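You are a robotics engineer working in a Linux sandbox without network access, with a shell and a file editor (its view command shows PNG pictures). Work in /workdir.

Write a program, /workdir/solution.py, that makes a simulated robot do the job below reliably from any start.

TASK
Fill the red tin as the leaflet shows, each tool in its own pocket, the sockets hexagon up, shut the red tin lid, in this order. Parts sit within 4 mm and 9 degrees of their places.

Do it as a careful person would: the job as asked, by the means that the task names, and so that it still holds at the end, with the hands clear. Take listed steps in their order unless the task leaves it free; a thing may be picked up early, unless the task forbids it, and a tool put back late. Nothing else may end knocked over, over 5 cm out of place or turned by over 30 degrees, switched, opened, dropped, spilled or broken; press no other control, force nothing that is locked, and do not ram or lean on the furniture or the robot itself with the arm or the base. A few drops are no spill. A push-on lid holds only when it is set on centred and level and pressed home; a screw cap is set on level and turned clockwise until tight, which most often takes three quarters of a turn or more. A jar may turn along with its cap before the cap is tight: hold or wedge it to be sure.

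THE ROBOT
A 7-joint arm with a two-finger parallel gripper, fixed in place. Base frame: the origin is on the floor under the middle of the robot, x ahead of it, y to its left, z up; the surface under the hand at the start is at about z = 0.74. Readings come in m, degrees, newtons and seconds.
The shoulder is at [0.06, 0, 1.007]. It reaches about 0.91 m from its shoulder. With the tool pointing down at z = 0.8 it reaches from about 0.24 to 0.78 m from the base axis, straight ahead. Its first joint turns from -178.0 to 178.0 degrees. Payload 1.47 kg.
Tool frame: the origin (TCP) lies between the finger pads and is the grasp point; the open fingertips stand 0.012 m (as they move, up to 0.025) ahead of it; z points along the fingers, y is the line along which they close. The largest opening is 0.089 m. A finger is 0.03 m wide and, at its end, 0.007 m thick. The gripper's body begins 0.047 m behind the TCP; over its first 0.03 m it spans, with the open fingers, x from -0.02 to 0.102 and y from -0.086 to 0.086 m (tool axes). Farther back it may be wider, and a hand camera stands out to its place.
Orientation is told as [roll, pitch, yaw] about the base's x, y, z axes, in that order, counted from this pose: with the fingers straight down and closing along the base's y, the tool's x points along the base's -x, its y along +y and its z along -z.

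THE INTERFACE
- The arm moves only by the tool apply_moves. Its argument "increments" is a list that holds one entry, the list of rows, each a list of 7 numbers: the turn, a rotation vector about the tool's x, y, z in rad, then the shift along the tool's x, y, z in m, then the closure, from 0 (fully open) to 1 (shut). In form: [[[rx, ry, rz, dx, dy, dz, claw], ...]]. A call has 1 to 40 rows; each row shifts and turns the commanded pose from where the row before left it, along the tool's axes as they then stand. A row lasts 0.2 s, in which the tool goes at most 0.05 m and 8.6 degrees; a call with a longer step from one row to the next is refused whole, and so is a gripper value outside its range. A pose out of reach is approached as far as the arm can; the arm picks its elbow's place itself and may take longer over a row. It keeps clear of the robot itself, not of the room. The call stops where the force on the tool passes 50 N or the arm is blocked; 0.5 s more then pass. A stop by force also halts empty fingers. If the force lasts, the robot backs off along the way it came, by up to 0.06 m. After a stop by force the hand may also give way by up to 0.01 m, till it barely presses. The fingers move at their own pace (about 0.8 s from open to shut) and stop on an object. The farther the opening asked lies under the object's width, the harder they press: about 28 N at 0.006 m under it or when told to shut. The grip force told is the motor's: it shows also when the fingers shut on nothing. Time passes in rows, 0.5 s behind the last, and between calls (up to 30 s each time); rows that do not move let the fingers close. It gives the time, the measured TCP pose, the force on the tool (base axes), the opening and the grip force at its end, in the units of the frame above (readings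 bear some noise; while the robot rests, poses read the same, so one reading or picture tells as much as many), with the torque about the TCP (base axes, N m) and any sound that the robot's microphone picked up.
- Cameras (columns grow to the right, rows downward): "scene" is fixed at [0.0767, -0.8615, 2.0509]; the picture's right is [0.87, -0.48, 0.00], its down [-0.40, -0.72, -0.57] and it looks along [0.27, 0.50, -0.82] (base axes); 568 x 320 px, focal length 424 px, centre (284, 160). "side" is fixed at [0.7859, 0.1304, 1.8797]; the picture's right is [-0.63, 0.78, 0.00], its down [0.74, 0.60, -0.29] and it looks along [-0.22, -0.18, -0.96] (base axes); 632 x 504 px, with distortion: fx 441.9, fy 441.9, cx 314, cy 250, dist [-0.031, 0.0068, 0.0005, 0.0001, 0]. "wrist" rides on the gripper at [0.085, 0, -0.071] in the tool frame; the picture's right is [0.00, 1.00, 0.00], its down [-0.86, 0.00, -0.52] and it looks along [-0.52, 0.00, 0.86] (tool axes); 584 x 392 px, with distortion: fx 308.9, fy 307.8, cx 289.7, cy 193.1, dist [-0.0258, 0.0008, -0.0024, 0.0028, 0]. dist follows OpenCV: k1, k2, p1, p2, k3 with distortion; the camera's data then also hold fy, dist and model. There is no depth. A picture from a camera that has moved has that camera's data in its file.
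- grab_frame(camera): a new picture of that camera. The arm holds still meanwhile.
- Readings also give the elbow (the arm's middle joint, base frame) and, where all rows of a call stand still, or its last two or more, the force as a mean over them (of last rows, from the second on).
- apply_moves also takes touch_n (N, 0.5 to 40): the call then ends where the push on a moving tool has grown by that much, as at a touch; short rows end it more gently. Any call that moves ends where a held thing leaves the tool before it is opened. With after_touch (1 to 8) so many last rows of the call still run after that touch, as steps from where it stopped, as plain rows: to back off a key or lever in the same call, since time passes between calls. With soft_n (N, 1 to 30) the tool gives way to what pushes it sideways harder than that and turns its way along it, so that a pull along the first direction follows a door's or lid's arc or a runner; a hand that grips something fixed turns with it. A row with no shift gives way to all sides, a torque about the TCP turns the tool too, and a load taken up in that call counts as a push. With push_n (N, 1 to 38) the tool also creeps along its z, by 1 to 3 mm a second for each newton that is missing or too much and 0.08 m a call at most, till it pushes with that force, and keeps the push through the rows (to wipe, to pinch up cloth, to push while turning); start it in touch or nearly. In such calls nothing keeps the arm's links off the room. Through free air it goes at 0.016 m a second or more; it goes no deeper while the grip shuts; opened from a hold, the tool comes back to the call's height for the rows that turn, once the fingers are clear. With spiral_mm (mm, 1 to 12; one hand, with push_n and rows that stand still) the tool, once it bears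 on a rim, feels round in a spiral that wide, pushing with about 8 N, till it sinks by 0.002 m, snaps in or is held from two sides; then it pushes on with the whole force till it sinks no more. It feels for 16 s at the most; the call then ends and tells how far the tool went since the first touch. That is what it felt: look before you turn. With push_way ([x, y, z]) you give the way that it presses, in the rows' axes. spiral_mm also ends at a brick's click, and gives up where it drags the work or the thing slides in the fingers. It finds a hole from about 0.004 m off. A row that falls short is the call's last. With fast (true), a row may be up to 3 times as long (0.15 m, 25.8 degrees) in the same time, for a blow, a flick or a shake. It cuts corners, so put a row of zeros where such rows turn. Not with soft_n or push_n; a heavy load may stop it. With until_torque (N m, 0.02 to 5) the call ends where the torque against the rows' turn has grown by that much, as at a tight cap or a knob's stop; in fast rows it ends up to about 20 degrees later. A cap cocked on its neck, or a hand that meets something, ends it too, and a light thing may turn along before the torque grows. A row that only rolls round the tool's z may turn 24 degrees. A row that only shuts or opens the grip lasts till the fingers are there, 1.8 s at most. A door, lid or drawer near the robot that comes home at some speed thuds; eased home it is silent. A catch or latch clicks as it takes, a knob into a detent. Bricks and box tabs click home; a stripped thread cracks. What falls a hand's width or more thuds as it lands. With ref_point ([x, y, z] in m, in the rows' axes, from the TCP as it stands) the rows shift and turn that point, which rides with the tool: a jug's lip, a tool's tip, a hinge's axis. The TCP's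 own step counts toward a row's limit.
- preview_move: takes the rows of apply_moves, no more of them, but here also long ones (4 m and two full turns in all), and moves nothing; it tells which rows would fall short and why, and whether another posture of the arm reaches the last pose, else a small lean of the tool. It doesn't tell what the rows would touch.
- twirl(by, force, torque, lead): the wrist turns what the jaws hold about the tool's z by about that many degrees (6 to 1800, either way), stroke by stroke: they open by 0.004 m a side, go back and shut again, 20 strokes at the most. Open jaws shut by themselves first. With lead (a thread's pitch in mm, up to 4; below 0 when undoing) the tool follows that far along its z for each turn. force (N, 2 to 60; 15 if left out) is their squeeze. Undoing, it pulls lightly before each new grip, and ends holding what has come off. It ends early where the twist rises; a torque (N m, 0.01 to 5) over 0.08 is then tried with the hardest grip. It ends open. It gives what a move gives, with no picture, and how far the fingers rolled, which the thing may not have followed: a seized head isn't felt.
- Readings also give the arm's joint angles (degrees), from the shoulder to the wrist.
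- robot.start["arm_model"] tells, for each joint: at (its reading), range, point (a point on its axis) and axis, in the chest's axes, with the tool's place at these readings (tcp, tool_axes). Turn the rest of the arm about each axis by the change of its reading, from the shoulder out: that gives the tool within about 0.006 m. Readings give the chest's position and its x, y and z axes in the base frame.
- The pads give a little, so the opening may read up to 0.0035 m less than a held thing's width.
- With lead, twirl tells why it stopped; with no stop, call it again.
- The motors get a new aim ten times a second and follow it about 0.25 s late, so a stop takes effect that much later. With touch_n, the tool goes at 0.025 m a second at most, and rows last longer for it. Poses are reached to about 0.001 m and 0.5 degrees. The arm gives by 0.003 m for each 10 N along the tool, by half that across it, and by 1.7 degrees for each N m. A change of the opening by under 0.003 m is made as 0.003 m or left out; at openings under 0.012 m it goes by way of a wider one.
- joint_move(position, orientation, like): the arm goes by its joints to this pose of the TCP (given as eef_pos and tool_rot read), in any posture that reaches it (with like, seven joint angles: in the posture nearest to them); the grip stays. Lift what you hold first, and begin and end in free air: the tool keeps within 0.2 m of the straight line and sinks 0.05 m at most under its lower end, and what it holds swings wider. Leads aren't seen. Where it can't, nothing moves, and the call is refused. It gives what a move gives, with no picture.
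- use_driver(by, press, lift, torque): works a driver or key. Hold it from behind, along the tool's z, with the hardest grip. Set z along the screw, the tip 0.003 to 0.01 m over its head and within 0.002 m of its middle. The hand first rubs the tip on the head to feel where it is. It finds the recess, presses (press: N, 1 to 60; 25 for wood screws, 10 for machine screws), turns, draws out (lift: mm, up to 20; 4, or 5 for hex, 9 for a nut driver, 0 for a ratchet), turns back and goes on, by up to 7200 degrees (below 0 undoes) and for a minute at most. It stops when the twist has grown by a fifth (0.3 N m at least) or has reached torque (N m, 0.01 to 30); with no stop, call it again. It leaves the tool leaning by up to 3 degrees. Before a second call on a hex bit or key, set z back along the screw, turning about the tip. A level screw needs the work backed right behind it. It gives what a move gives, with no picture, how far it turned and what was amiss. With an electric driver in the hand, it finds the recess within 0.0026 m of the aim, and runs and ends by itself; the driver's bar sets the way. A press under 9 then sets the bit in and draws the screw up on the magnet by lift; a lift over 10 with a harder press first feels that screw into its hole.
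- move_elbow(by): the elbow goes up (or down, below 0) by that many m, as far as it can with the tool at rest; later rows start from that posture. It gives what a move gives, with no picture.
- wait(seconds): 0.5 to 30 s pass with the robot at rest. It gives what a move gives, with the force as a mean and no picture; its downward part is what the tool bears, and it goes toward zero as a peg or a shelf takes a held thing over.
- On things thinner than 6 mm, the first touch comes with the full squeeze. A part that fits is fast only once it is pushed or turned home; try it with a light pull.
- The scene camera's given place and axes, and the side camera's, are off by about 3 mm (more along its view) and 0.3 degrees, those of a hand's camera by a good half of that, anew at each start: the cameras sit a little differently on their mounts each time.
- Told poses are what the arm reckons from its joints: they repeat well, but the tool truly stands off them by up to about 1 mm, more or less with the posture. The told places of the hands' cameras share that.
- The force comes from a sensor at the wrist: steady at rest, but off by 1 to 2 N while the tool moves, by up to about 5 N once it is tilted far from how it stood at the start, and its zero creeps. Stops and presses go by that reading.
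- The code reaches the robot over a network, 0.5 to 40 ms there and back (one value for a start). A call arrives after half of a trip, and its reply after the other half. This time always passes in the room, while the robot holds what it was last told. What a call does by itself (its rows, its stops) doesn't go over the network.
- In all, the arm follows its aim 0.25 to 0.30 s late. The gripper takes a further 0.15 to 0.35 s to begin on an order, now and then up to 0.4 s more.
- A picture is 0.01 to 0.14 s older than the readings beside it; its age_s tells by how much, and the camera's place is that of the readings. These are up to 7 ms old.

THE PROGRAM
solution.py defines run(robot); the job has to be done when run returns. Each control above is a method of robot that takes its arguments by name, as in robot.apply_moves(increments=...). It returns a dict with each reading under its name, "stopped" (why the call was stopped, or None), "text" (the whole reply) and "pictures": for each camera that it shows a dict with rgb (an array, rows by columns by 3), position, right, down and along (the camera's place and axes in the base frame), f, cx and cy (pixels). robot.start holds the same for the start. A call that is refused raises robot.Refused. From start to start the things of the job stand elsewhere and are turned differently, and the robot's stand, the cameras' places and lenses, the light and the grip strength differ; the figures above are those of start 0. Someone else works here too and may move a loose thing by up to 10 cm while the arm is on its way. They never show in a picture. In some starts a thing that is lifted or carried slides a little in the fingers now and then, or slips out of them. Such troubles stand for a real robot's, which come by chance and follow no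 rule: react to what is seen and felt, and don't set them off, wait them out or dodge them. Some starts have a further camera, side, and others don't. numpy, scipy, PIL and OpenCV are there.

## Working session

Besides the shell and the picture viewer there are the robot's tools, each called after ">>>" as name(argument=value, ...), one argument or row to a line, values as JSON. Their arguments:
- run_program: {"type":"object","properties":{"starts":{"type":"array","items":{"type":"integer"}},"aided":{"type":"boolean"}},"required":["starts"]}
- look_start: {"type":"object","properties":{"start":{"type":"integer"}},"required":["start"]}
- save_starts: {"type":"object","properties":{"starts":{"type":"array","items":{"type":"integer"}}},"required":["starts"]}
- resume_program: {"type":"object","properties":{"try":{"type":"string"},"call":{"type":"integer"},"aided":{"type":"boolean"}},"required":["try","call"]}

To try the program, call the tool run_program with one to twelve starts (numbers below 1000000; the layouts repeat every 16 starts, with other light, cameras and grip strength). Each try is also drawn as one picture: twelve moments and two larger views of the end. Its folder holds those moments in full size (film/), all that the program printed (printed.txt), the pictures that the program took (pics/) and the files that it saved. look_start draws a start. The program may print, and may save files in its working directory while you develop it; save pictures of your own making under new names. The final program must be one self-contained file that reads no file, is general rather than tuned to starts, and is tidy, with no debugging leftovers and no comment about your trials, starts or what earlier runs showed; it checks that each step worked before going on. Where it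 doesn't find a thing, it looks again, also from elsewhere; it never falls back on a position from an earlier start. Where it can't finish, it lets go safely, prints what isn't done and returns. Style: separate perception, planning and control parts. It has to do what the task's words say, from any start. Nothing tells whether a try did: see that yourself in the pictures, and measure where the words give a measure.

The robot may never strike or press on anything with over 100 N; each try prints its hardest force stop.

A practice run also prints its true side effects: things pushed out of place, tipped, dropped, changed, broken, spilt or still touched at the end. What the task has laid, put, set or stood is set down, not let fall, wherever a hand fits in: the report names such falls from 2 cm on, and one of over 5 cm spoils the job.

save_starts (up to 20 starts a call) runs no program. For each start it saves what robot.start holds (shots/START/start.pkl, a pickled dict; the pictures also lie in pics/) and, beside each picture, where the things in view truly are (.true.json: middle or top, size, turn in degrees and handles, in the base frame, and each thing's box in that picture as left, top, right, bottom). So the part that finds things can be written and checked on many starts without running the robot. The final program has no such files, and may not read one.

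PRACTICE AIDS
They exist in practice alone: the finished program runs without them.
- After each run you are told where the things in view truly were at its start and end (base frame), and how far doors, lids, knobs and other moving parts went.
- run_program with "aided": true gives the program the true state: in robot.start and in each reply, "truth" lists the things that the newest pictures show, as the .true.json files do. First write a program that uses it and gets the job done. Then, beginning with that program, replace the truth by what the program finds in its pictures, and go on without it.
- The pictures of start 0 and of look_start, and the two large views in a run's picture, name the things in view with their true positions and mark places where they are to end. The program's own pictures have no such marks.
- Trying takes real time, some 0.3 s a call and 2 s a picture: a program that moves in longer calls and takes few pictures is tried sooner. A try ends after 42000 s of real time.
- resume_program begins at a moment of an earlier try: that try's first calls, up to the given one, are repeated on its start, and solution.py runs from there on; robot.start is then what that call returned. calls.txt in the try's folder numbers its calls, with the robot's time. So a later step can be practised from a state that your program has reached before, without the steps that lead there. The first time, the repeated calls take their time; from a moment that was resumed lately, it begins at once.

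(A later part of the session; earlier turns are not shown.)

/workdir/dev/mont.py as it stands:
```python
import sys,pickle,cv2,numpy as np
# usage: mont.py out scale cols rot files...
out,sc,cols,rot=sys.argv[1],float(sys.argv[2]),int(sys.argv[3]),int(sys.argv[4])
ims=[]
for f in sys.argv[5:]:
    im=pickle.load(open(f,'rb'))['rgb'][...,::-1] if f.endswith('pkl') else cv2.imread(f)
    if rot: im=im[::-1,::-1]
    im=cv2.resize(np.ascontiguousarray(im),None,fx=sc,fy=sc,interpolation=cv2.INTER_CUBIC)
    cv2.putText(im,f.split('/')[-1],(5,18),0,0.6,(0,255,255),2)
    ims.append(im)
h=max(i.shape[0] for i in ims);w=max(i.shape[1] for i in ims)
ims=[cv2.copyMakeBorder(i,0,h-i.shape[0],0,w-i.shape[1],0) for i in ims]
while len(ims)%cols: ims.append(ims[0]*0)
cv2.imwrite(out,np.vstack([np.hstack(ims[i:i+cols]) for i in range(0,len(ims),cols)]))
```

View /workdir/view/a.png

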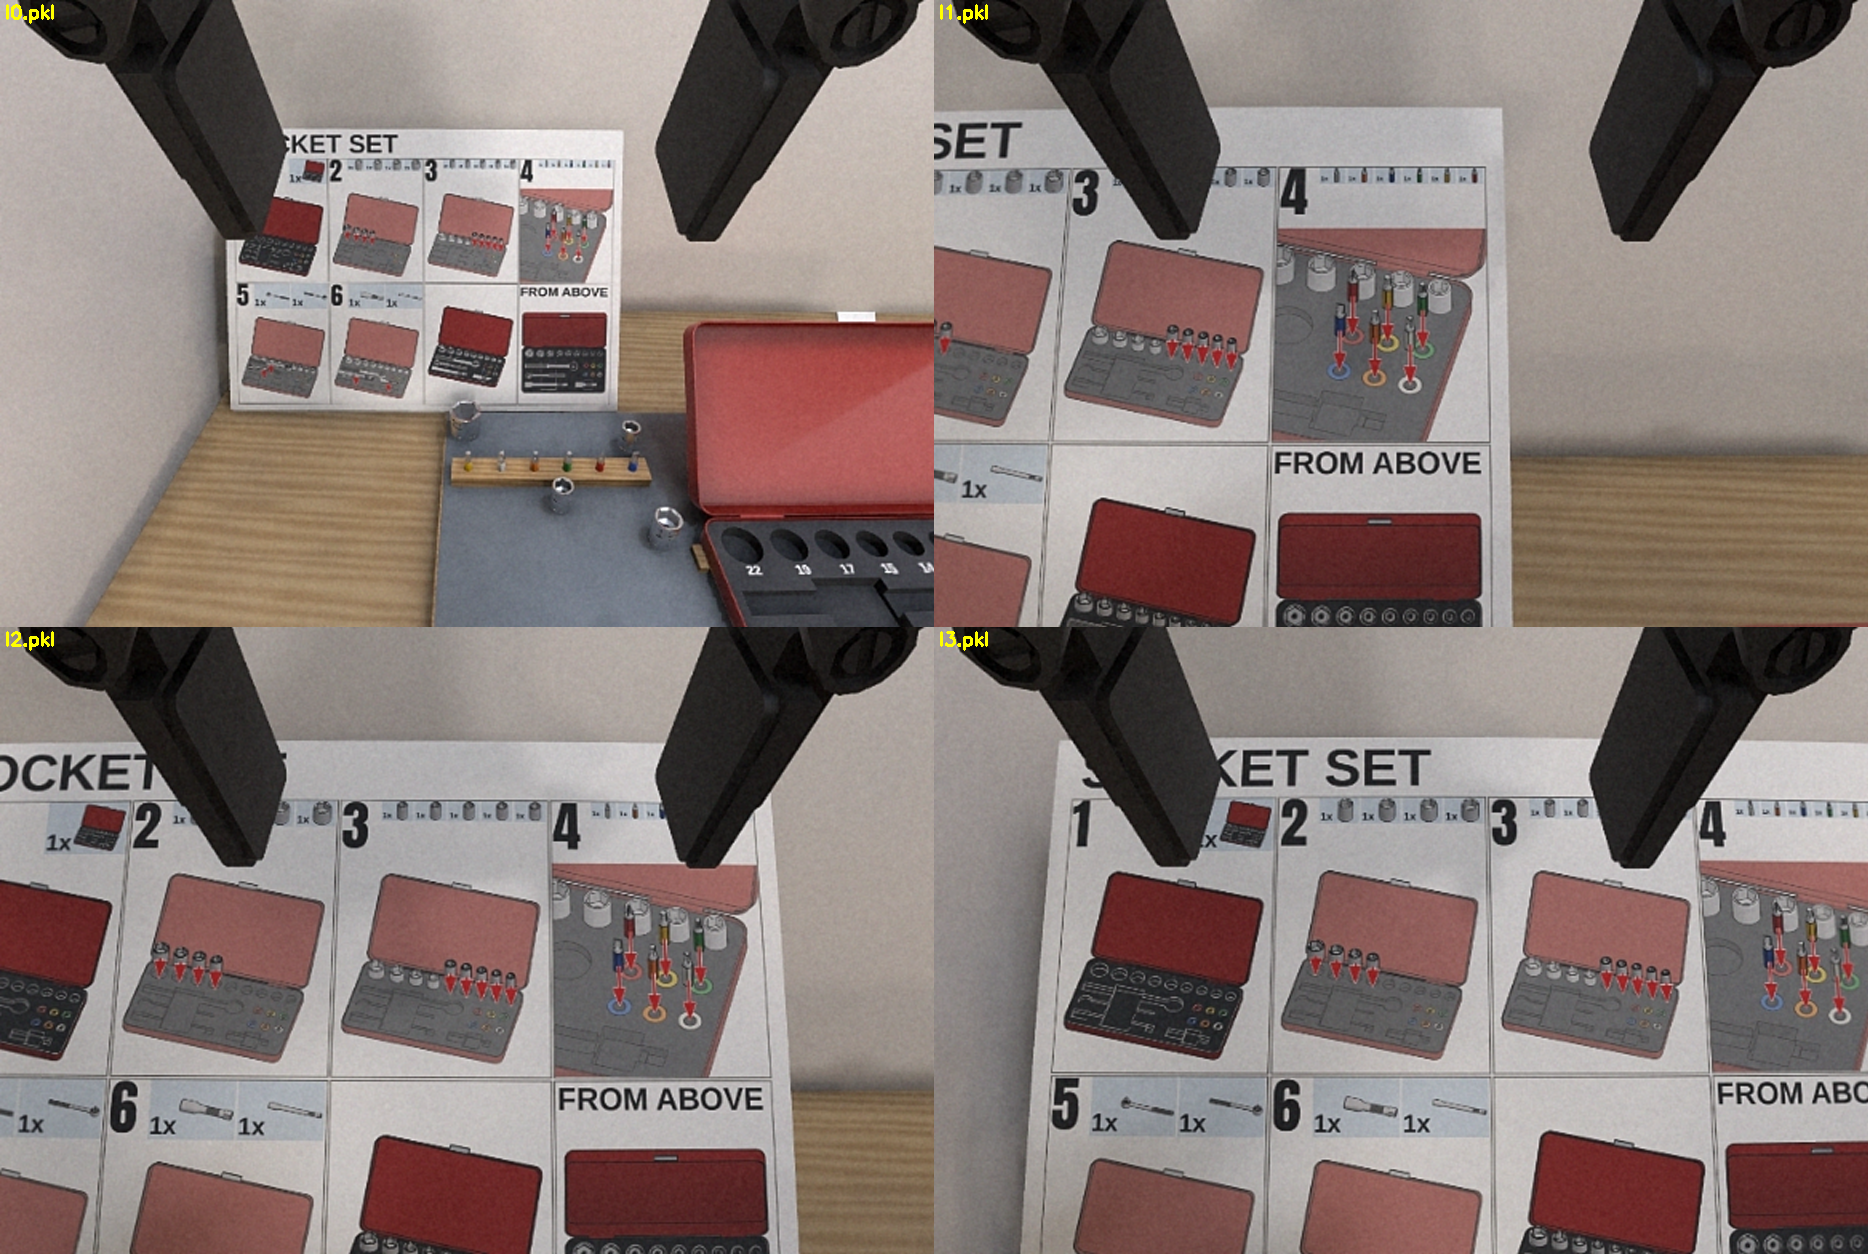

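View /workdir/view/b.png

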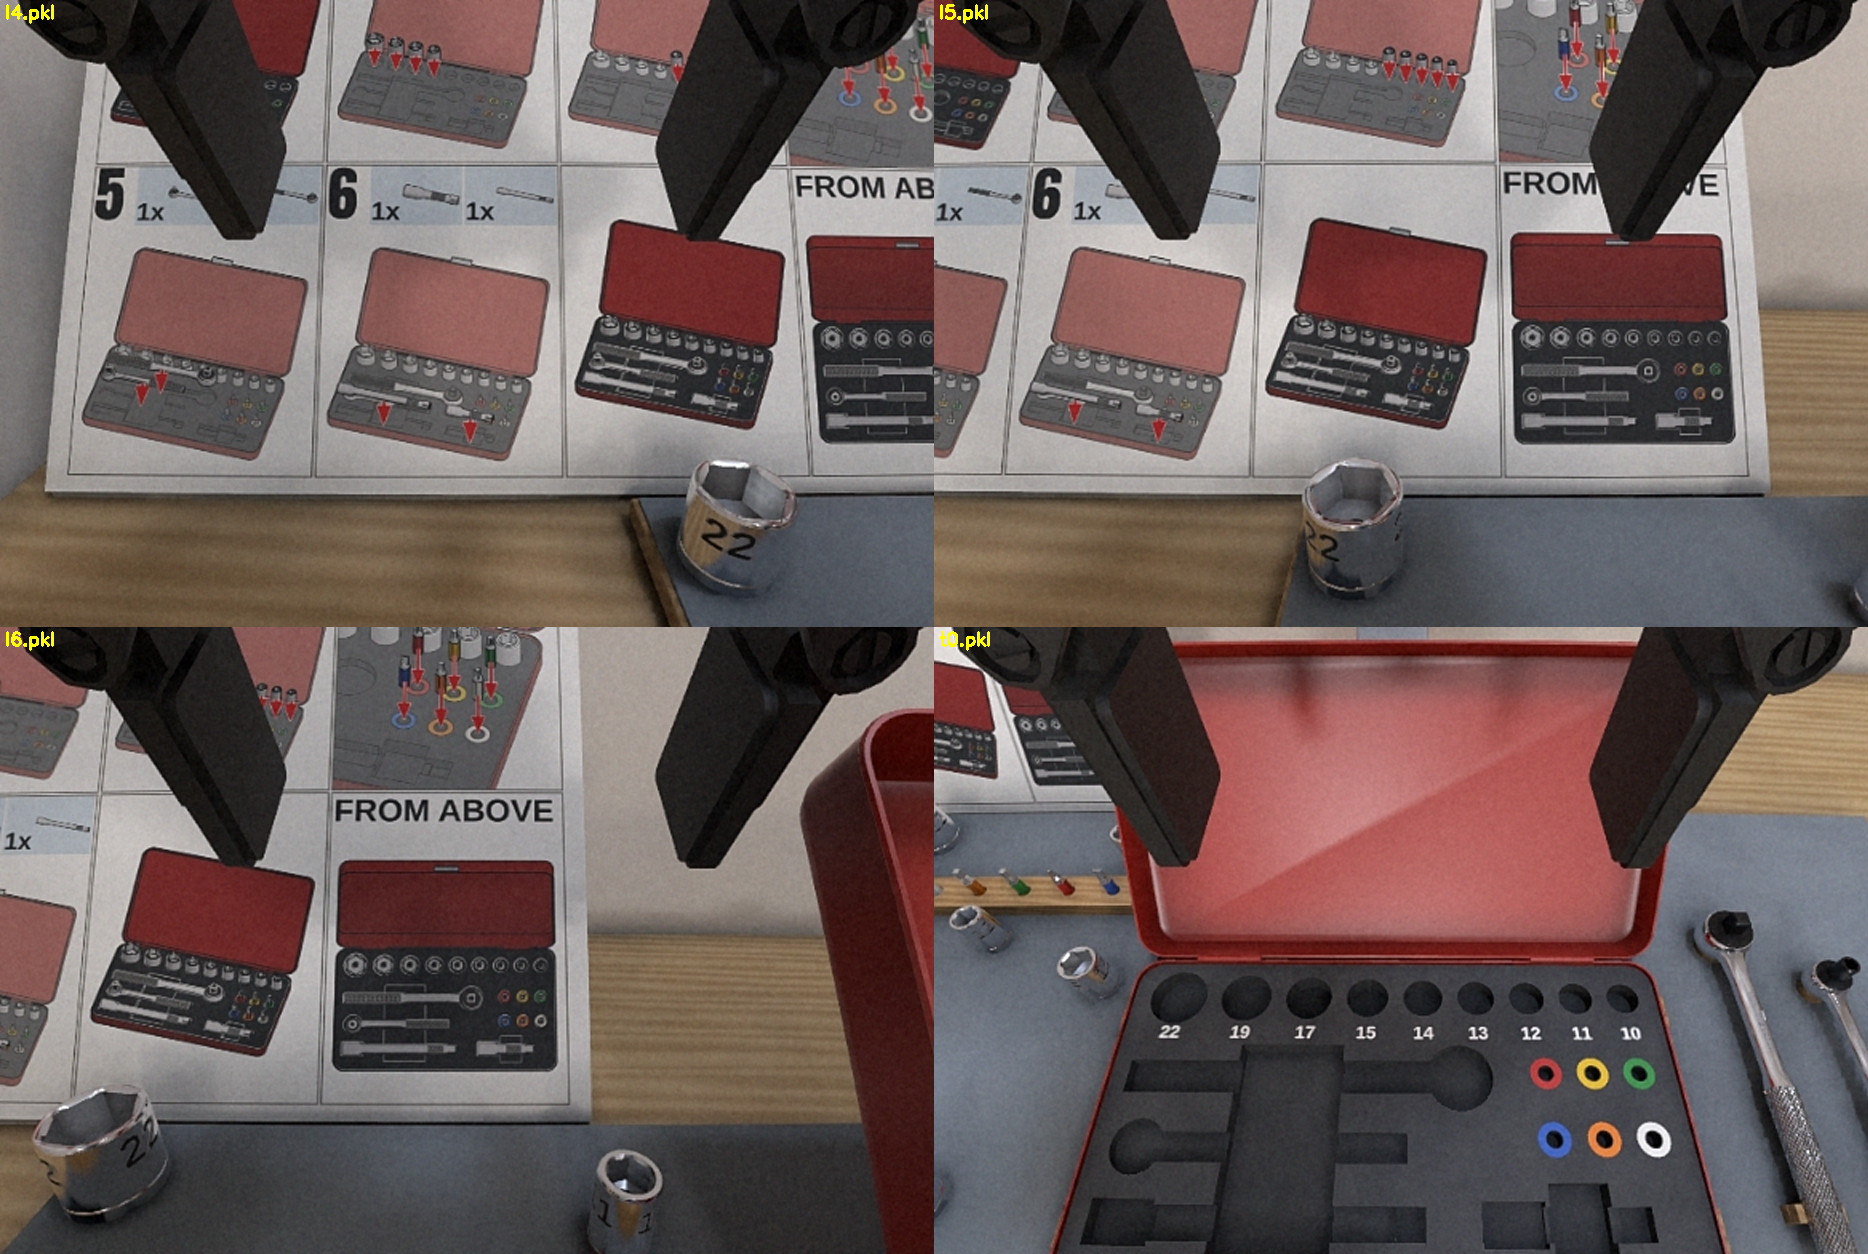

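```bash
cd /workdir; R=runs/002_start0; python3 dev/mont.py view/a.png 1.6 2 1 $R/t1.pkl $R/t2.pkl $R/t3.pkl $R/t4.pkl;  python3 dev/mont.py view/b.png 1.6 2 1 $R/b0.pkl $R/b1.pkl $R/b2.pkl; python3 - <<'E'
import pickle,cv2
im=pickle.load(open('/workdir/runs/002_start0/l6.pkl','rb'))['rgb'][::-1,::-1,::-1]
cv2.imwrite('/workdir/view/c.png',cv2.resize(im[130:290,40:370].copy(),None,fx=5,fy=5,interpolation=cv2.INTER_LANCZOS4))
for n in ('t3','t4','t2'):
    for t in pickle.load(open(f'/workdir/runs/002_start0/{n}.pkl','rb'))['truth']: print(n,t)
E
```

```text
t3 {'name': 'twenty-two millimetre chrome socket', 'centre': [0.747, 0.106, 0.767], 'size': [0.03, 0.03, 0.03], 'yaw': -126.0, 'tilt': 0, 'foot_top_z': [0.752, 0.782]}
t3 {'name': 'nineteen millimetre chrome socket', 'centre': [0.411, -0.107, 0.755], 'size': [0.026, 0.026, 0.03], 'yaw': -107.0, 'tilt': 0, 'foot_top_z': [0.74, 0.77]}
t3 {'name': 'seventeen millimetre chrome socket', 'centre': [0.51, -0.003, 0.767], 'size': [0.024, 0.024, 0.03], 'yaw': -30.0, 'tilt': 0, 'foot_top_z': [0.752, 0.782]}
t3 {'name': 'fifteen millimetre chrome socket', 'centre': [0.628, -0.056, 0.767], 'size': [0.022, 0.022, 0.03], 'yaw': 8.0, 'tilt': 0, 'foot_top_z': [0.752, 0.782]}
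t3 {'name': 'fourteen millimetre chrome socket', 'centre': [0.452, 0.172, 0.755], 'size': [0.02, 0.02, 0.03], 'yaw': -54.0, 'tilt': 0, 'foot_top_z': [0.74, 0.77]}
t3 {'name': 'thirteen millimetre chrome socket', 'centre': [0.519, 0.152, 0.749], 'size': [0.019, 0.019, 0.03], 'yaw': -180.0, 'tilt': 90, 'foot_top_z': [0.736, 0.762]}
t3 {'name': 'twelve millimetre chrome socket', 'centre': [0.659, 0.023, 0.767], 'size': [0.018, 0.018, 0.03], 'yaw': -32.0, 'tilt': 0, 'foot_top_z': [0.752, 0.782]}
t3 {'name': 'eleven millimetre chrome socket', 'centre': [0.726, -0.052, 0.767], 'size': [0.017, 0.017, 0.03], 'yaw': -166.0, 'tilt': 0, 'foot_top_z': [0.752, 0.782]}
t3 {'name': 'ten millimetre chrome socket', 'centre': [0.474, 0.043, 0.767], 'size': [0.016, 0.016, 0.03], 'yaw': -7.0, 'tilt': 0, 'foot_top_z': [0.752, 0.782]}
t3 {'name': 'large knurled ratchet', 'centre': [0.581, -0.432, 0.771], 'size': [0.185, 0.032, 0.028], 'yaw': 0.0, 'tilt': 0, 'foot_top_z': [0.757, 0.785]}
t3 {'name': 'small knurled ratchet', 'centre': [0.569, -0.484, 0.772], 'size': [0.14, 0.024, 0.026], 'yaw': 0.0, 'tilt': 0, 'foot_top_z': [0.759, 0.785]}
t3 {'name': 'long chrome extension', 'centre': [0.427, -0.466, 0.747], 'size': [0.15, 0.017, 0.017], 'yaw': -89.0, 'tilt': 7, 'foot_top_z': [0.736, 0.758]}
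t3 {'name': 'short chrome extension', 'centre': [0.496, -0.6, 0.756], 'size': [0.075, 0.017, 0.017], 'yaw': 54.0, 'tilt': 111, 'foot_top_z': [0.737, 0.774]}
t3 {'name': 'red tin lid', 'centre': [0.703, -0.232, 0.822], 'handles': [[0.745, -0.232, 0.896]], 'moves': 'turns', 'axis': [0.0, 1.0, 0.0], 'pivot': [0.636, -0.232, 0.772], 'now': 130.0, 'shut_open': [0.0, 130.0]}
t3 {'name': 'red tin', 'centre': [0.555, -0.232, 0.762], 'size': [0.292, 0.16, 0.02], 'yaw': -90.0, 'tilt': 0, 'foot_top_z': [0.752, 0.772]}
t3 {'name': 'grey work board', 'centre': [0.617, -0.232, 0.752], 'size': [0.72, 0.32, 0.024], 'yaw': -90.0, 'tilt': 0, 'foot_top_z': [0.74, 0.764]}
t4 {'name': 'twenty-two millimetre chrome socket', 'centre': [0.747, 0.106, 0.767], 'size': [0.03, 0.03, 0.03], 'yaw': -126.0, 'tilt': 0, 'foot_top_z': [0.752, 0.782]}
t4 {'name': 'nineteen millimetre chrome socket', 'centre': [0.411, -0.107, 0.755], 'size': [0.026, 0.026, 0.03], 'yaw': -107.0, 'tilt': 0, 'foot_top_z': [0.74, 0.77]}
t4 {'name': 'seventeen millimetre chrome socket', 'centre': [0.51, -0.003, 0.767], 'size': [0.024, 0.024, 0.03], 'yaw': -30.0, 'tilt': 0, 'foot_top_z': [0.752, 0.782]}
t4 {'name': 'fifteen millimetre chrome socket', 'centre': [0.628, -0.056, 0.767], 'size': [0.022, 0.022, 0.03], 'yaw': 8.0, 'tilt': 0, 'foot_top_z': [0.752, 0.782]}
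t4 {'name': 'fourteen millimetre chrome socket', 'centre': [0.452, 0.172, 0.755], 'size': [0.02, 0.02, 0.03], 'yaw': -54.0, 'tilt': 0, 'foot_top_z': [0.74, 0.77]}
t4 {'name': 'thirteen millimetre chrome socket', 'centre': [0.519, 0.152, 0.749], 'size': [0.019, 0.019, 0.03], 'yaw': -180.0, 'tilt': 90, 'foot_top_z': [0.736, 0.762]}
t4 {'name': 'twelve millimetre chrome socket', 'centre': [0.659, 0.023, 0.767], 'size': [0.018, 0.018, 0.03], 'yaw': -32.0, 'tilt': 0, 'foot_top_z': [0.752, 0.782]}
t4 {'name': 'eleven millimetre chrome socket', 'centre': [0.726, -0.052, 0.767], 'size': [0.017, 0.017, 0.03], 'yaw': -166.0, 'tilt': 0, 'foot_top_z': [0.752, 0.782]}
t4 {'name': 'ten millimetre chrome socket', 'centre': [0.474, 0.043, 0.767], 'size': [0.016, 0.016, 0.03], 'yaw': -7.0, 'tilt': 0, 'foot_top_z': [0.752, 0.782]}
t4 {'name': 'large knurled ratchet', 'centre': [0.581, -0.432, 0.771], 'size': [0.185, 0.032, 0.028], 'yaw': 0.0, 'tilt': 0, 'foot_top_z': [0.757, 0.785]}
t4 {'name': 'small knurled ratchet', 'centre': [0.569, -0.484, 0.772], 'size': [0.14, 0.024, 0.026], 'yaw': 0.0, 'tilt': 0, 'foot_top_z': [0.759, 0.785]}
t4 {'name': 'long chrome extension', 'centre': [0.427, -0.466, 0.747], 'size': [0.15, 0.017, 0.017], 'yaw': -89.0, 'tilt': 7, 'foot_top_z': [0.736, 0.758]}
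t4 {'name': 'short chrome extension', 'centre': [0.496, -0.6, 0.756], 'size': [0.075, 0.017, 0.017], 'yaw': 54.0, 'tilt': 111, 'foot_top_z': [0.737, 0.774]}
t4 {'name': 'red tin lid', 'centre': [0.703, -0.232, 0.822], 'handles': [[0.745, -0.232, 0.896]], 'moves': 'turns', 'axis': [0.0, 1.0, 0.0], 'pivot': [0.636, -0.232, 0.772], 'now': 130.0, 'shut_open': [0.0, 130.0]}
t4 {'name': 'red tin', 'centre': [0.555, -0.232, 0.762], 'size': [0.292, 0.16, 0.02], 'yaw': -90.0, 'tilt': 0, 'foot_top_z': [0.752, 0.772]}
t4 {'name': 'grey work board', 'centre': [0.617, -0.232, 0.752], 'size': [0.72, 0.32, 0.024], 'yaw': -90.0, 'tilt': 0, 'foot_top_z': [0.74, 0.764]}
t2 {'name': 'twenty-two millimetre chrome socket', 'centre': [0.747, 0.106, 0.767], 'size': [0.03, 0.03, 0.03], 'yaw': -126.0, 'tilt': 0, 'foot_top_z': [0.752, 0.782]}
t2 {'name': 'nineteen millimetre chrome socket', 'centre': [0.411, -0.107, 0.755], 'size': [0.026, 0.026, 0.03], 'yaw': -107.0, 'tilt': 0, 'foot_top_z': [0.74, 0.77]}
t2 {'name': 'seventeen millimetre chrome socket', 'centre': [0.51, -0.003, 0.767], 'size': [0.024, 0.024, 0.03], 'yaw': -30.0, 'tilt': 0, 'foot_top_z': [0.752, 0.782]}
t2 {'name': 'fifteen millimetre chrome socket', 'centre': [0.628, -0.056, 0.767], 'size': [0.022, 0.022, 0.03], 'yaw': 8.0, 'tilt': 0, 'foot_top_z': [0.752, 0.782]}
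t2 {'name': 'fourteen millimetre chrome socket', 'centre': [0.452, 0.172, 0.755], 'size': [0.02, 0.02, 0.03], 'yaw': -54.0, 'tilt': 0, 'foot_top_z': [0.74, 0.77]}
t2 {'name': 'thirteen millimetre chrome socket', 'centre': [0.519, 0.152, 0.749], 'size': [0.019, 0.019, 0.03], 'yaw': -180.0, 'tilt': 90, 'foot_top_z': [0.736, 0.762]}
t2 {'name': 'twelve millimetre chrome socket', 'centre': [0.659, 0.023, 0.767], 'size': [0.018, 0.018, 0.03], 'yaw': -32.0, 'tilt': 0, 'foot_top_z': [0.752, 0.782]}
t2 {'name': 'eleven millimetre chrome socket', 'centre': [0.726, -0.052, 0.767], 'size': [0.017, 0.017, 0.03], 'yaw': -166.0, 'tilt': 0, 'foot_top_z': [0.752, 0.782]}
t2 {'name': 'ten millimetre chrome socket', 'centre': [0.474, 0.043, 0.767], 'size': [0.016, 0.016, 0.03], 'yaw': -7.0, 'tilt': 0, 'foot_top_z': [0.752, 0.782]}
t2 {'name': 'red cross bit', 'centre': [0.692, -0.017, 0.769], 'size': [0.006, 0.007, 0.03], 'yaw': -90.0, 'tilt': 0, 'foot_top_z': [0.754, 0.784]}
t2 {'name': 'green star bit', 'centre': [0.692, 0.013, 0.769], 'size': [0.006, 0.007, 0.03], 'yaw': -90.0, 'tilt': 0, 'foot_top_z': [0.754, 0.784]}
t2 {'name': 'blue flat bit', 'centre': [0.692, -0.047, 0.769], 'size': [0.006, 0.007, 0.03], 'yaw': -90.0, 'tilt': 0, 'foot_top_z': [0.754, 0.784]}
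t2 {'name': 'large knurled ratchet', 'centre': [0.581, -0.432, 0.771], 'size': [0.185, 0.032, 0.028], 'yaw': 0.0, 'tilt': 0, 'foot_top_z': [0.757, 0.785]}
t2 {'name': 'small knurled ratchet', 'centre': [0.569, -0.484, 0.772], 'size': [0.14, 0.024, 0.026], 'yaw': 0.0, 'tilt': 0, 'foot_top_z': [0.759, 0.785]}
t2 {'name': 'long chrome extension', 'centre': [0.427, -0.466, 0.747], 'size': [0.15, 0.017, 0.017], 'yaw': -89.0, 'tilt': 7, 'foot_top_z': [0.736, 0.758]}
t2 {'name': 'short chrome extension', 'centre': [0.496, -0.6, 0.756], 'size': [0.075, 0.017, 0.017], 'yaw': 54.0, 'tilt': 111, 'foot_top_z': [0.737, 0.774]}
```

View /workdir/view/a.png

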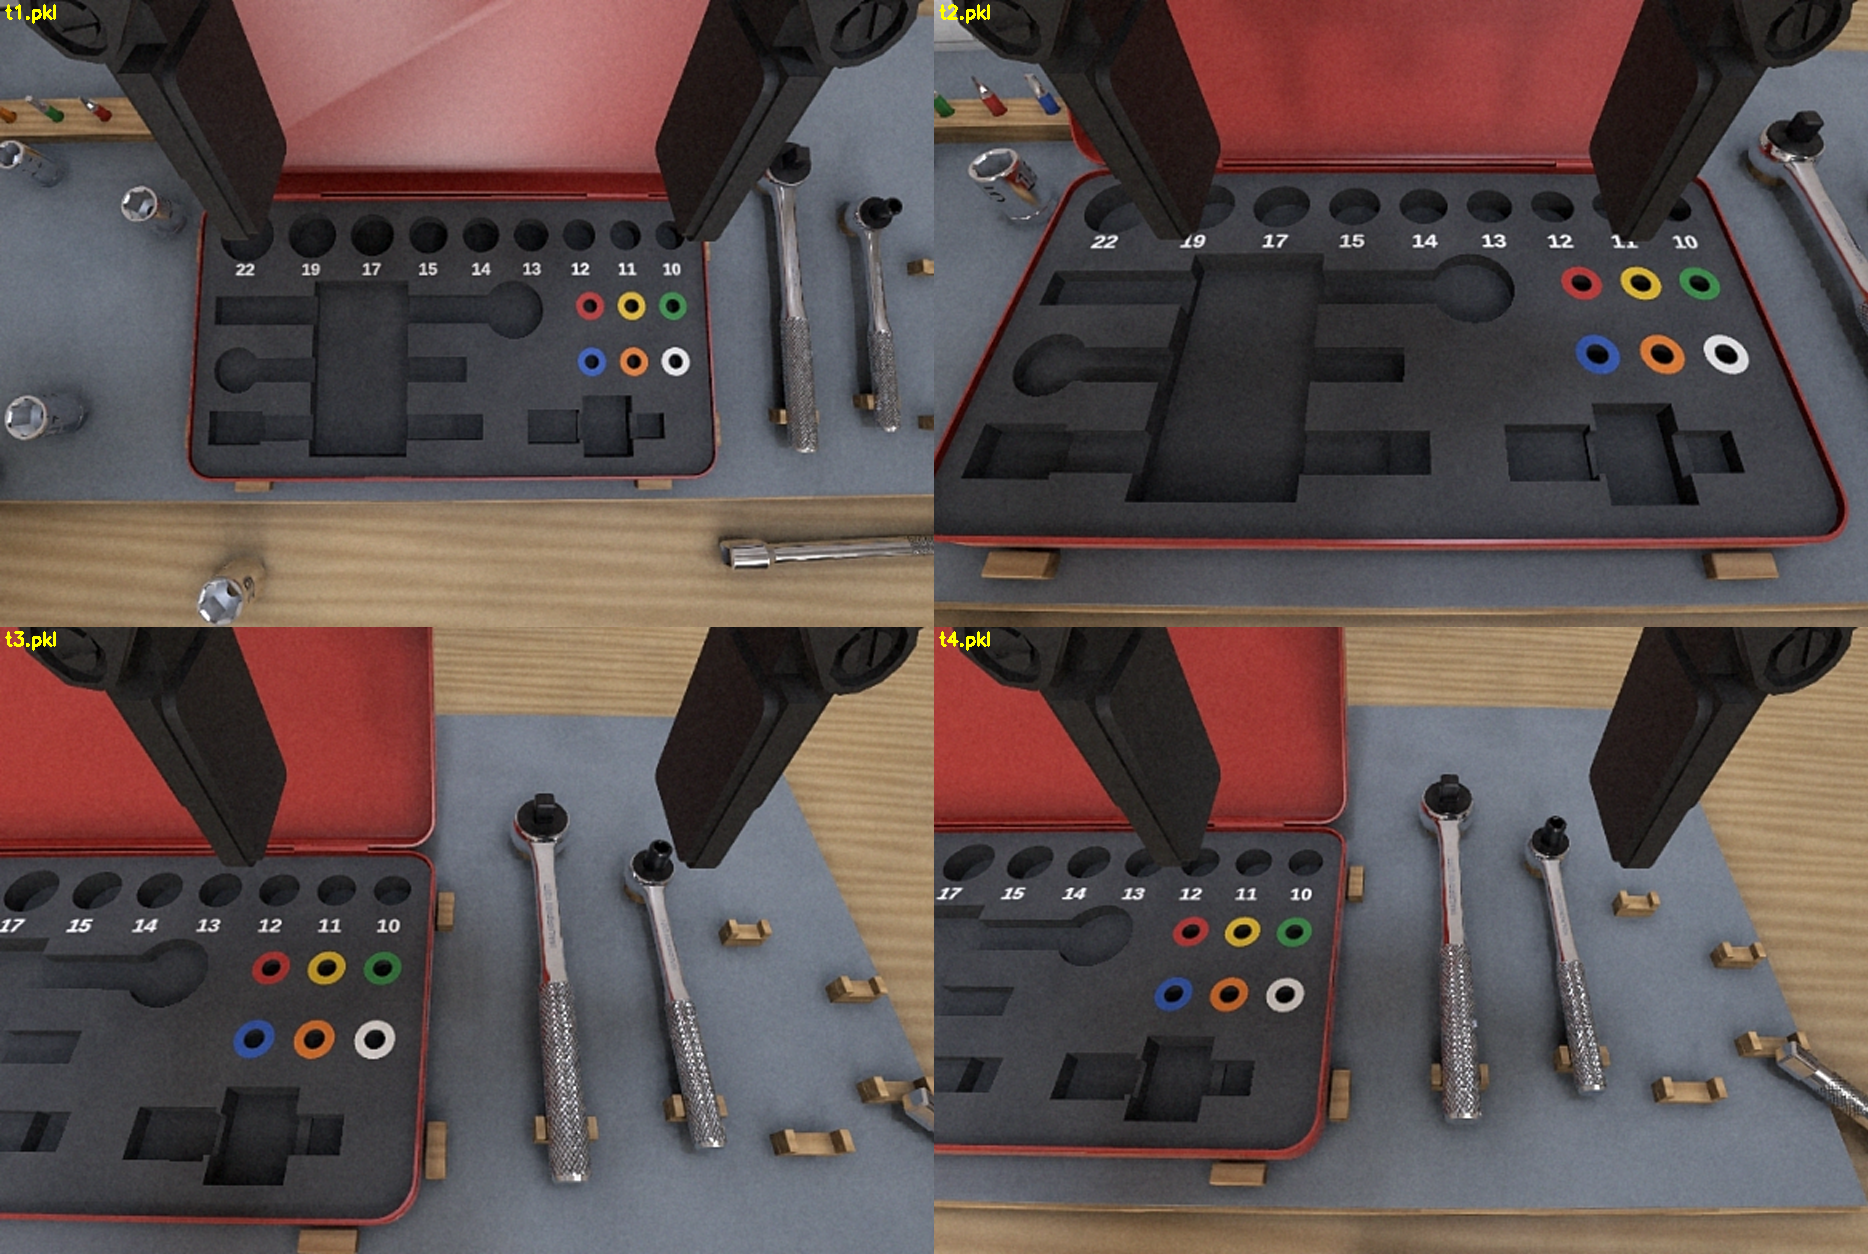

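View /workdir/view/b.png

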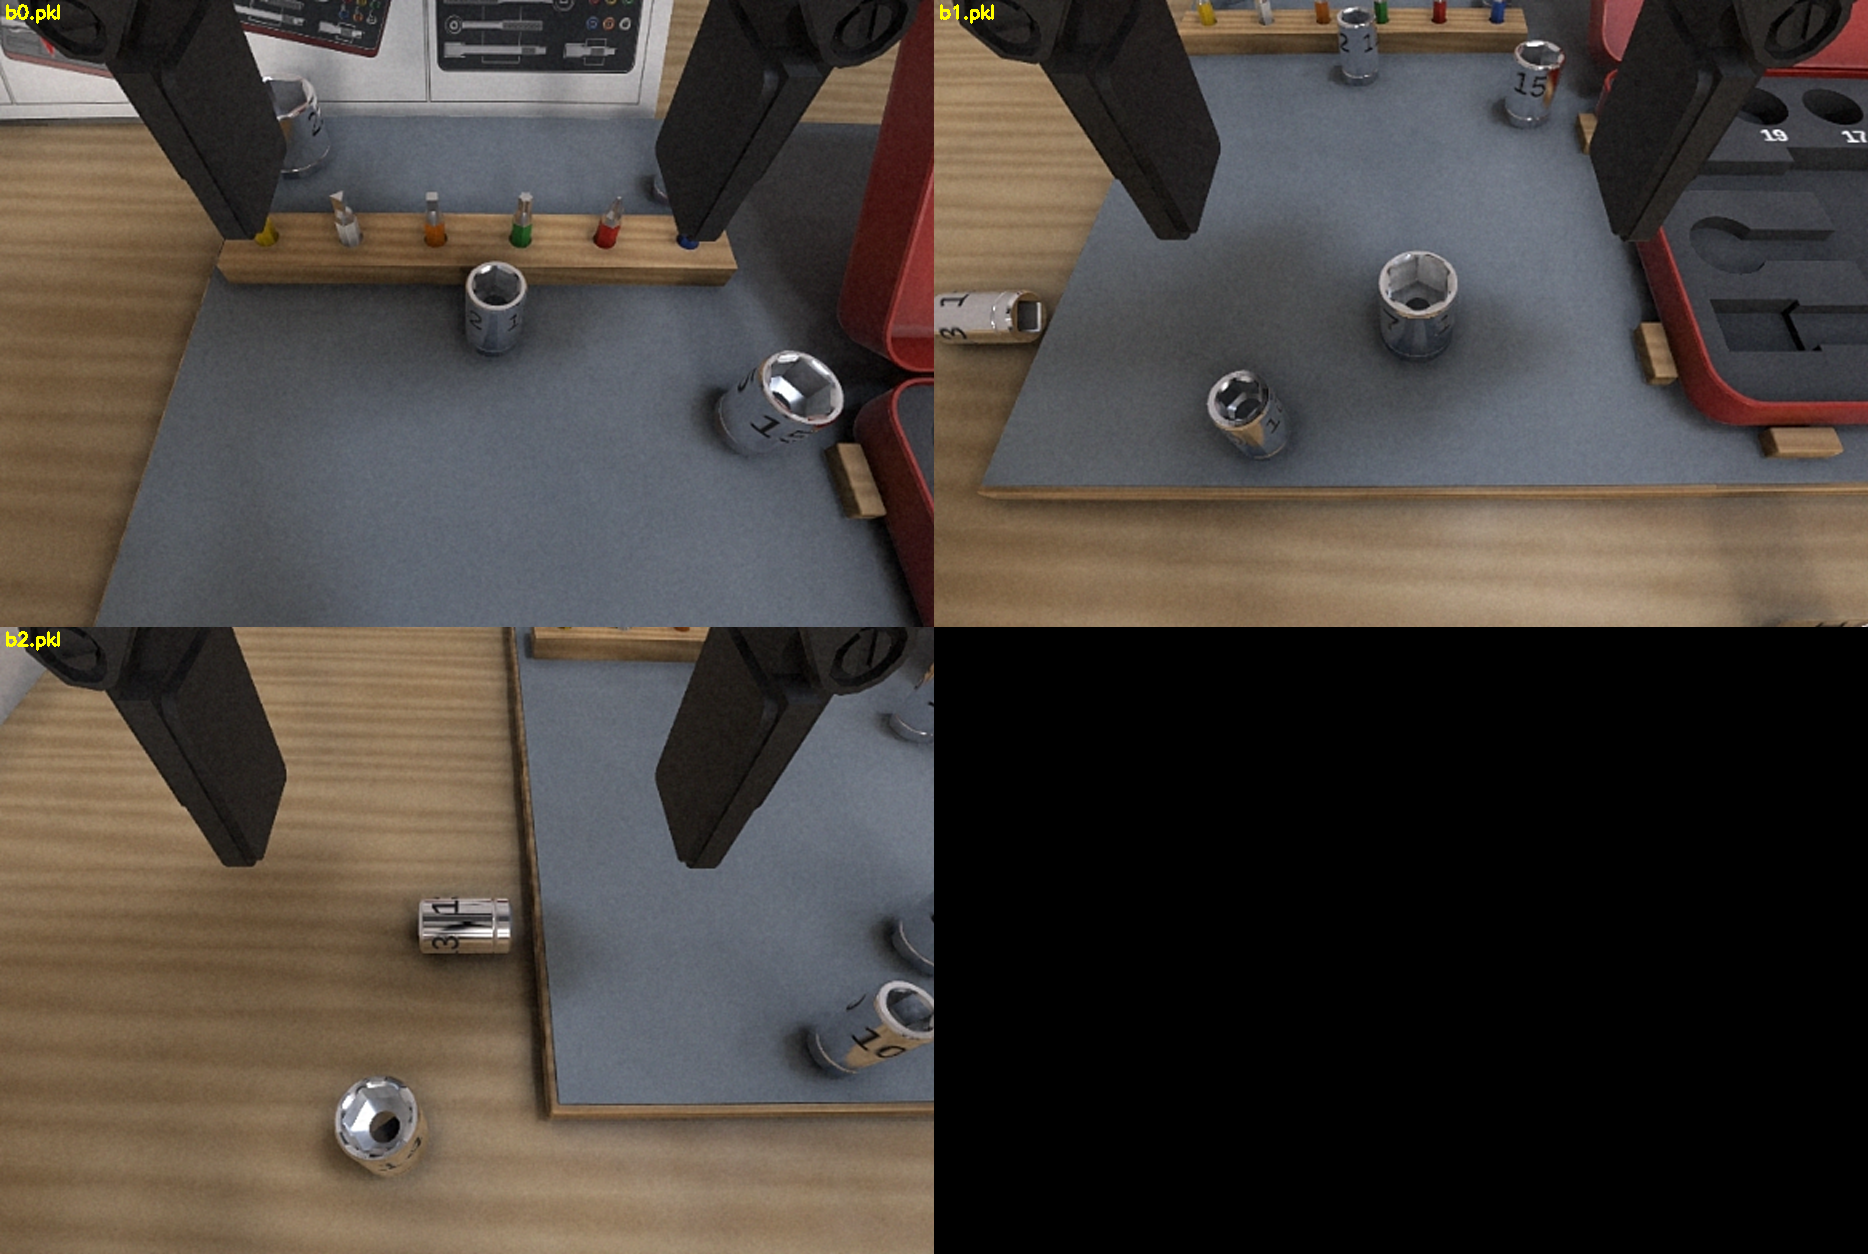

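View /workdir/view/c.png

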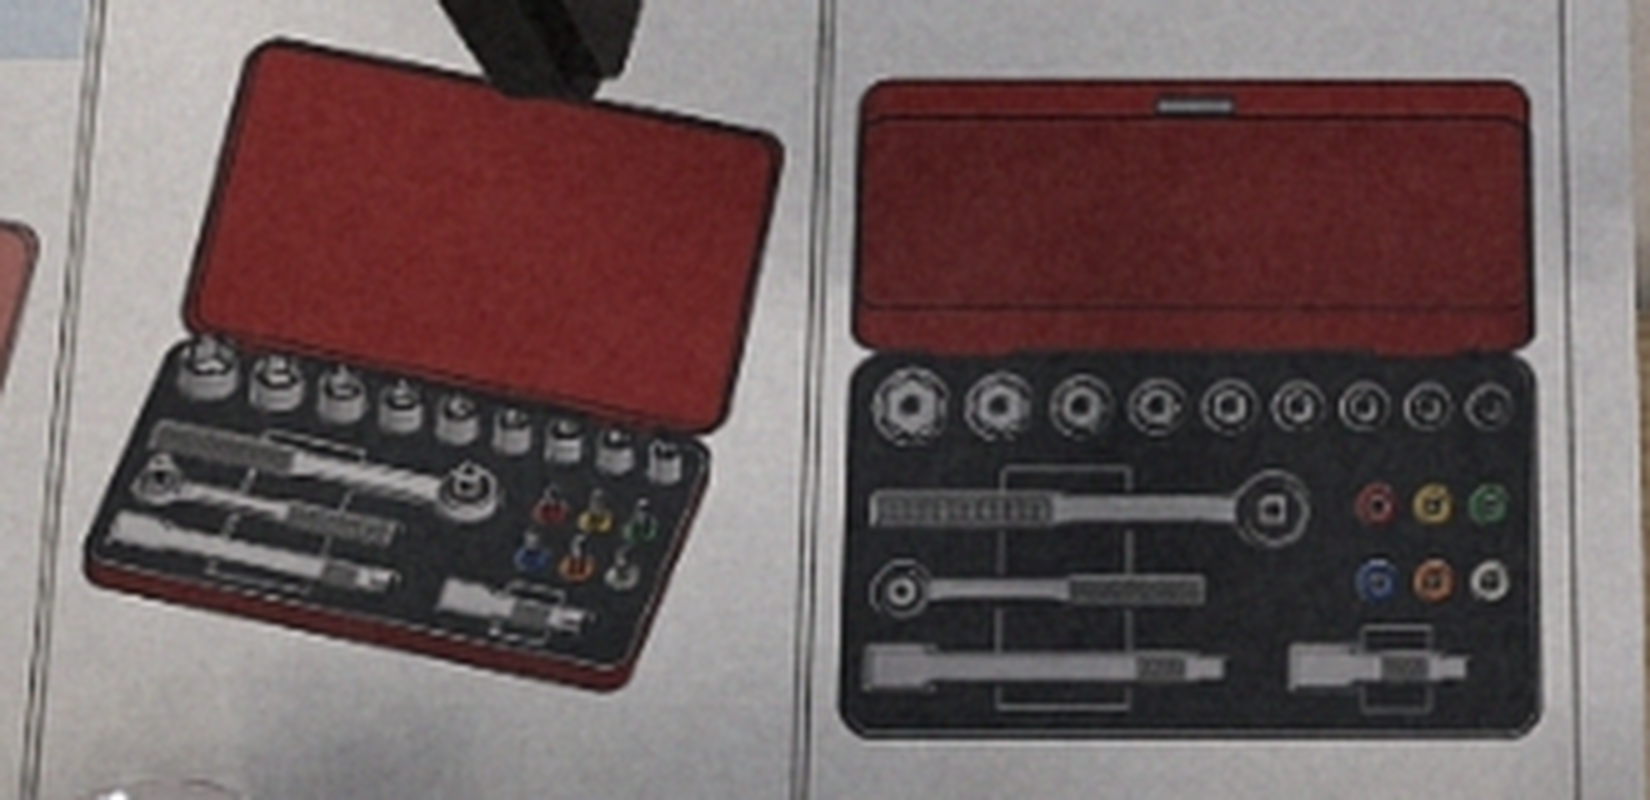

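View /workdir/runs/002_start0/film.png

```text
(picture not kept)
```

```bash
cd /workdir; ls runs/002_start0/film; ls runs; cat view/truth.txt | grep -v bit | grep -v ratchet | awk '/==/{printf "\n%s: ",$2; next}{printf "%s%s%s ",substr($1,1,5),$2,$3}' | tr -d '[' | sed 's/,/ /g'
```

```text
00_0s.png
01_6s.png
02_6s.png
03_12s.png
04_12s.png
05_18s.png
06_18s.png
07_24s.png
08_24s.png
09_31s.png
10_31s.png
11_31s.png
002_start0

0: twent0.747 0.106  ninet0.411 -0.107  seven0.51 -0.003  fifte0.628 -0.056  fourt0.452 0.172  thirt0.519 0.152  twelv0.659 0.023  eleve0.726 -0.052  ten0.474 0.043  
1: twent0.633 0.149  ninet0.421 0.204  seven0.421 0.091  fifte0.724 0.073  fourt0.487 0.253  thirt0.559 0.135  twelv0.592 0.207  eleve0.596 0.059  ten0.487 0.157  
2: twent0.631 0.206  ninet0.525 0.125  seven0.591 0.13  fifte0.648 0.114  fourt0.531 0.224  thirt0.473 0.092  twelv0.621 0.307  eleve0.704 0.097  ten0.492 0.314  
3: twent0.747 0.088  ninet0.42 -0.037  seven0.421 0.078  fifte0.638 0.03  fourt0.508 0.096  thirt0.524 -0.003  twelv0.751 0.188  eleve0.659 -0.018  ten0.482 0.21  
4: twent0.782 0.086  ninet0.575 0.209  seven0.493 0.058  fifte0.776 -0.011  fourt0.499 0.226  thirt0.475 0.144  twelv0.659 0.048  eleve0.616 -0.004  ten0.509 0.123  longchromeextension 
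5: twent0.747 0.115  ninet0.428 0.092  seven0.408 0.036  fifte0.637 0.051  fourt0.427 0.176  thirt0.531 0.123  twelv0.673 0.258  eleve0.59 0.036  ten0.499 0.135  
6: twent0.748 0.286  ninet0.533 0.232  seven0.42 0.168  fifte0.594 0.168  fourt0.471 0.301  thirt0.52 0.344  twelv0.658 0.201  eleve0.731 0.182  ten0.434 0.258  
7: twent0.612 0.208  ninet0.538 0.21  seven0.552 0.266  fifte0.749 0.083  fourt0.446 0.283  thirt0.434 -0.031  twelv0.75 0.173  eleve0.583 0.096  ten0.484 0.3  
8: twent0.653 0.114  ninet0.421 -0.292  seven0.408 -0.117  fifte0.619 -0.023  fourt0.491 0.153  thirt0.443 -0.227  twelv0.734 0.004  eleve0.58 -0.049  ten0.499 0.035  
9: twent0.726 0.247  ninet0.534 0.144  seven0.559 0.193  fifte0.626 0.039  fourt0.458 0.249  thirt0.411 0.107  twelv0.583 0.237  eleve0.661 0.084  ten0.463 0.286  
10: twent0.782 0.161  ninet0.508 0.071  seven0.609 0.193  fifte0.786 0.077  fourt0.547 0.241  thirt0.597 0.043  twelv0.707 0.165  eleve0.62 0.084  ten0.476 0.133  longchromeextension shortchromeextension 
11: twent0.793 0.207  ninet0.509 0.107  seven0.609 0.193  fifte0.669 0.077  fourt0.55 0.249  thirt0.598 0.26  twelv0.682 0.212  eleve0.804 0.052  ten0.532 0.164  
12: twent0.74 0.277  ninet0.439 0.141  seven0.562 0.268  fifte0.632 0.139  fourt0.428 0.266  thirt0.42 0.214  twelv0.604 0.275  eleve0.571 0.146  ten0.445 0.321  longchromeextension 
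13: twent0.659 0.1  ninet0.406 0.101  seven0.539 0.19  fifte0.74 0.073  fourt0.487 0.156  thirt0.423 -0.045  twelv0.756 0.258  eleve0.559 0.077  ten0.433 0.202  
14: twent0.65 0.076  ninet0.423 -0.025  seven0.459 0.05  fifte0.745 0.045  fourt0.49 0.22  thirt0.417 -0.071  twelv0.745 0.114  eleve0.596 0.037  ten0.441 0.214  longchromeextension 
15: twent0.743 0.266  ninet0.463 0.093  seven0.438 0.051  fifte0.6 0.111  fourt0.477 0.32  thirt0.436 0.149  twelv0.591 0.29  eleve0.757 0.093  ten0.491 0.26  longchromeextension shortchromeextension 
```

```bash
cd /workdir; cat > dev/base.py <<'E'
import numpy as np, pickle, time
from scipy.spatial.transform import Rotation as Rot
R0=np.diag([-1.,1.,-1.])
def ori(roll=0,pitch=0,yaw=0): return Rot.from_euler('xyz',[roll,pitch,yaw],degrees=True).as_matrix()@R0
def rpy(R): return Rot.from_matrix(R@R0).as_euler('xyz',degrees=True)
class Kin:
    def __init__(s,start):
        m=start['arm_model']; s.q0=np.array(m['at']); s.pt=np.array(m['point'])+start['chest position']; s.ax=np.array(m['axis']); s.ax/=np.linalg.norm(s.ax,axis=1)[:,None]
        s.tcp=np.array(m['tcp'])+start['chest position']; s.Rt=np.array(m['tool_axes']).T; s.lim=np.array(m['range'])
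    def fk(s,q):
        R=np.eye(3);t=np.zeros(3);P=[];A=[]
        for a,p,r in zip(s.ax,s.pt,Rot.from_rotvec(s.ax*np.radians(q-s.q0)[:,None]).as_matrix()):
            P.append(R@p+t);A.append(R@a); t=t+R@(p-r@p); R=R@r
        return R@s.tcp+t,R@s.Rt,np.array(P),np.array(A)
    def ik(s,p,R,yaw):
        az=np.degrees(np.arctan2(p[1],p[0]-0.06)); q=np.array([az,20,0,90,0,70,(180+az-yaw+180)%360-180.])
        for i in range(60):
            t,Rq,P,A=s.fk(q); e=np.r_[p-t,0.3*Rot.from_matrix(R@Rq.T).as_rotvec()]
            if np.linalg.norm(e)<2e-4: return q
            J=np.vstack([np.cross(A,t-P).T,0.3*A.T]); J[:,2]=0
            d=np.degrees(J.T@np.linalg.solve(J@J.T+1e-4*np.eye(6),e)); q=np.clip(q+d*min(1,20/np.abs(d).max()),*s.lim.T)
        return None
class Arm:
    def __init__(s,robot):
        s.r=robot; s.last=robot.start; s.claw=0.; s.sync(); s.k=Kin(robot.start) if 'arm_model' in robot.start else None; s.v=True
    def sync(s): s.cp=s.p; s.cR=s.R
    @property
    def p(s): return np.array(s.last['eef_pos'],float)
    @property
    def R(s): return ori(*s.last['tool_rot'])
    def rows(s,p,R,step=0.04,ang=7.):
        p0=s.cp; Ra=s.cR
        rv=Rot.from_matrix(Ra.T@R).as_rotvec()
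        n=int(max(1,np.ceil(np.linalg.norm(p-p0)/step),np.ceil(np.degrees(np.linalg.norm(rv))/ang)))
        out=[];Rc=Ra
        for i in range(n):
            out.append([*(rv/n),*(Rc.T@((p-p0)/n)),s.claw])
            Rc=Rc@Rot.from_rotvec(rv/n).as_matrix()
        return [[float(v) for v in r] for r in out]
    def rep(s,tag):
        l=s.last
        if s.v: print(tag,'err',np.round((s.p-s.cp)*1e3,1),np.round(np.degrees(Rot.from_matrix(s.R@s.cR.T).as_rotvec()),1),'p',l['eef_pos'],l['stopped'],'F',l['contact_force'],'w',l['gripper_width'],l['grip_force'],'t',l['time'],'q',np.round(l['joint angles']).astype(int).tolist(),{k:v for k,v in l.items() if k not in ('stopped','text','time','eef_pos','tool_rot','contact_force','wrist_torque','gripper_width','grip_force','joint angles','elbow','chest position','chest axes','truth','pictures','arm_model') and not k.startswith('joints allow')} or '')
    def go(s,p,R=None,claw=None,step=0.04,pad=0,**kw):
        if claw is not None: s.claw=float(claw)
        R=s.cR if R is None else R; p=np.array(p,float)
        rows=s.rows(p,R,step)+[[0,0,0,0,0,0,s.claw]]*pad
        while rows:
            s.last=s.r.apply_moves(increments=[rows[:40]],**kw); rows=rows[40:]
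            if s.last['stopped']: break
        s.cp=p;s.cR=R
        s.rep('go')
        if s.last['stopped'] or np.linalg.norm(s.p-p)>0.004: s.sync()
        return s.last
    def jm(s,p,pitch,yaw):
        p=np.array(p,float);R=ori(0,pitch,yaw); q=s.k.ik(p,R,yaw)
        s.last=s.r.joint_move(position=p.tolist(),orientation=rpy(R).tolist(),like=q.tolist()); s.cp=p;s.cR=R; s.rep('jm')
    def wait(s,t=0.5): s.last=s.r.wait(seconds=t); s.rep('wait')
    def snap(s,name,cam='wrist'):
        d=s.r.grab_frame(camera=cam)
        pic=dict(d['pictures'][cam]); pic['eef_pos']=s.last['eef_pos']; pic['tool_rot']=s.last['tool_rot']; pic['truth']=d.get('truth'); pic['width']=s.last['gripper_width']
        pickle.dump(pic,open(f'{name}.pkl','wb'))
        return d
E
cat dev/base.py > solution.py; cat >> solution.py <<'E'
def run(robot):
    a=Arm(robot)
    a.jm([0.5,-0.23,1.05],0,180); a.wait(); a.wait()
    a.go([0.5,-0.23,1.0]); a.wait(); a.go(a.cp); a.go(a.cp+[0.0005,0,0]); a.go(a.cp+[0.0005,0,0]); a.go(a.cp+[0.0005,0,0])
    a.snap('s0','side')
    for c in (0.25,0.5,0.6,0.7,0.8,0.9,0.95,1.0,0.85,0.5,0):
        a.go(a.cp,claw=c); print(c)
        if c in (0.7,0.9,1.0): a.snap(f'f{c}')
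    i=0
    def view(target,dist,pitch,yaw):
        nonlocal i
        R=ori(0,pitch,yaw); cam=np.array(target)-dist*(R@[-0.52,0,0.855]); p=cam-R@[0.085,0,-0.071]
        a.go(p,R,pad=1); a.snap(f'c{i:02d}'); i+=1
    view([0.56,-0.232,0.77],0.28,30,180)
    view([0.56,-0.232,0.77],0.22,30,180)
    view([0.56,-0.31,0.77],0.19,30,180)
    view([0.56,-0.15,0.77],0.19,30,180)
    view([0.54,-0.232,0.77],0.28,10,120)
    view([0.54,-0.30,0.77],0.2,0,90)
    view([0.54,-0.16,0.77],0.2,0,90)
    view([0.54,-0.232,0.77],0.25,0,30)
    view([0.54,-0.232,0.77],0.25,25,30)
    a.snap('s1','side')
    view([0.54,-0.232,0.77],0.30,25,150)
    view([0.54,-0.232,0.77],0.28,10,240)
    view([0.54,-0.30,0.77],0.2,0,270)
    view([0.54,-0.16,0.77],0.2,0,270)
    view([0.54,-0.232,0.77],0.25,0,310)
    a.snap('s2','side'); a.snap('s3','scene')
    a.go([0.5,-0.1,1.1],ori(0,0,200))
    a.go([0.6,0.0,1.25],ori(0,-80,200)); a.snap('s4','side'); a.snap('s5','scene')
E
```

```text
(no output)
```

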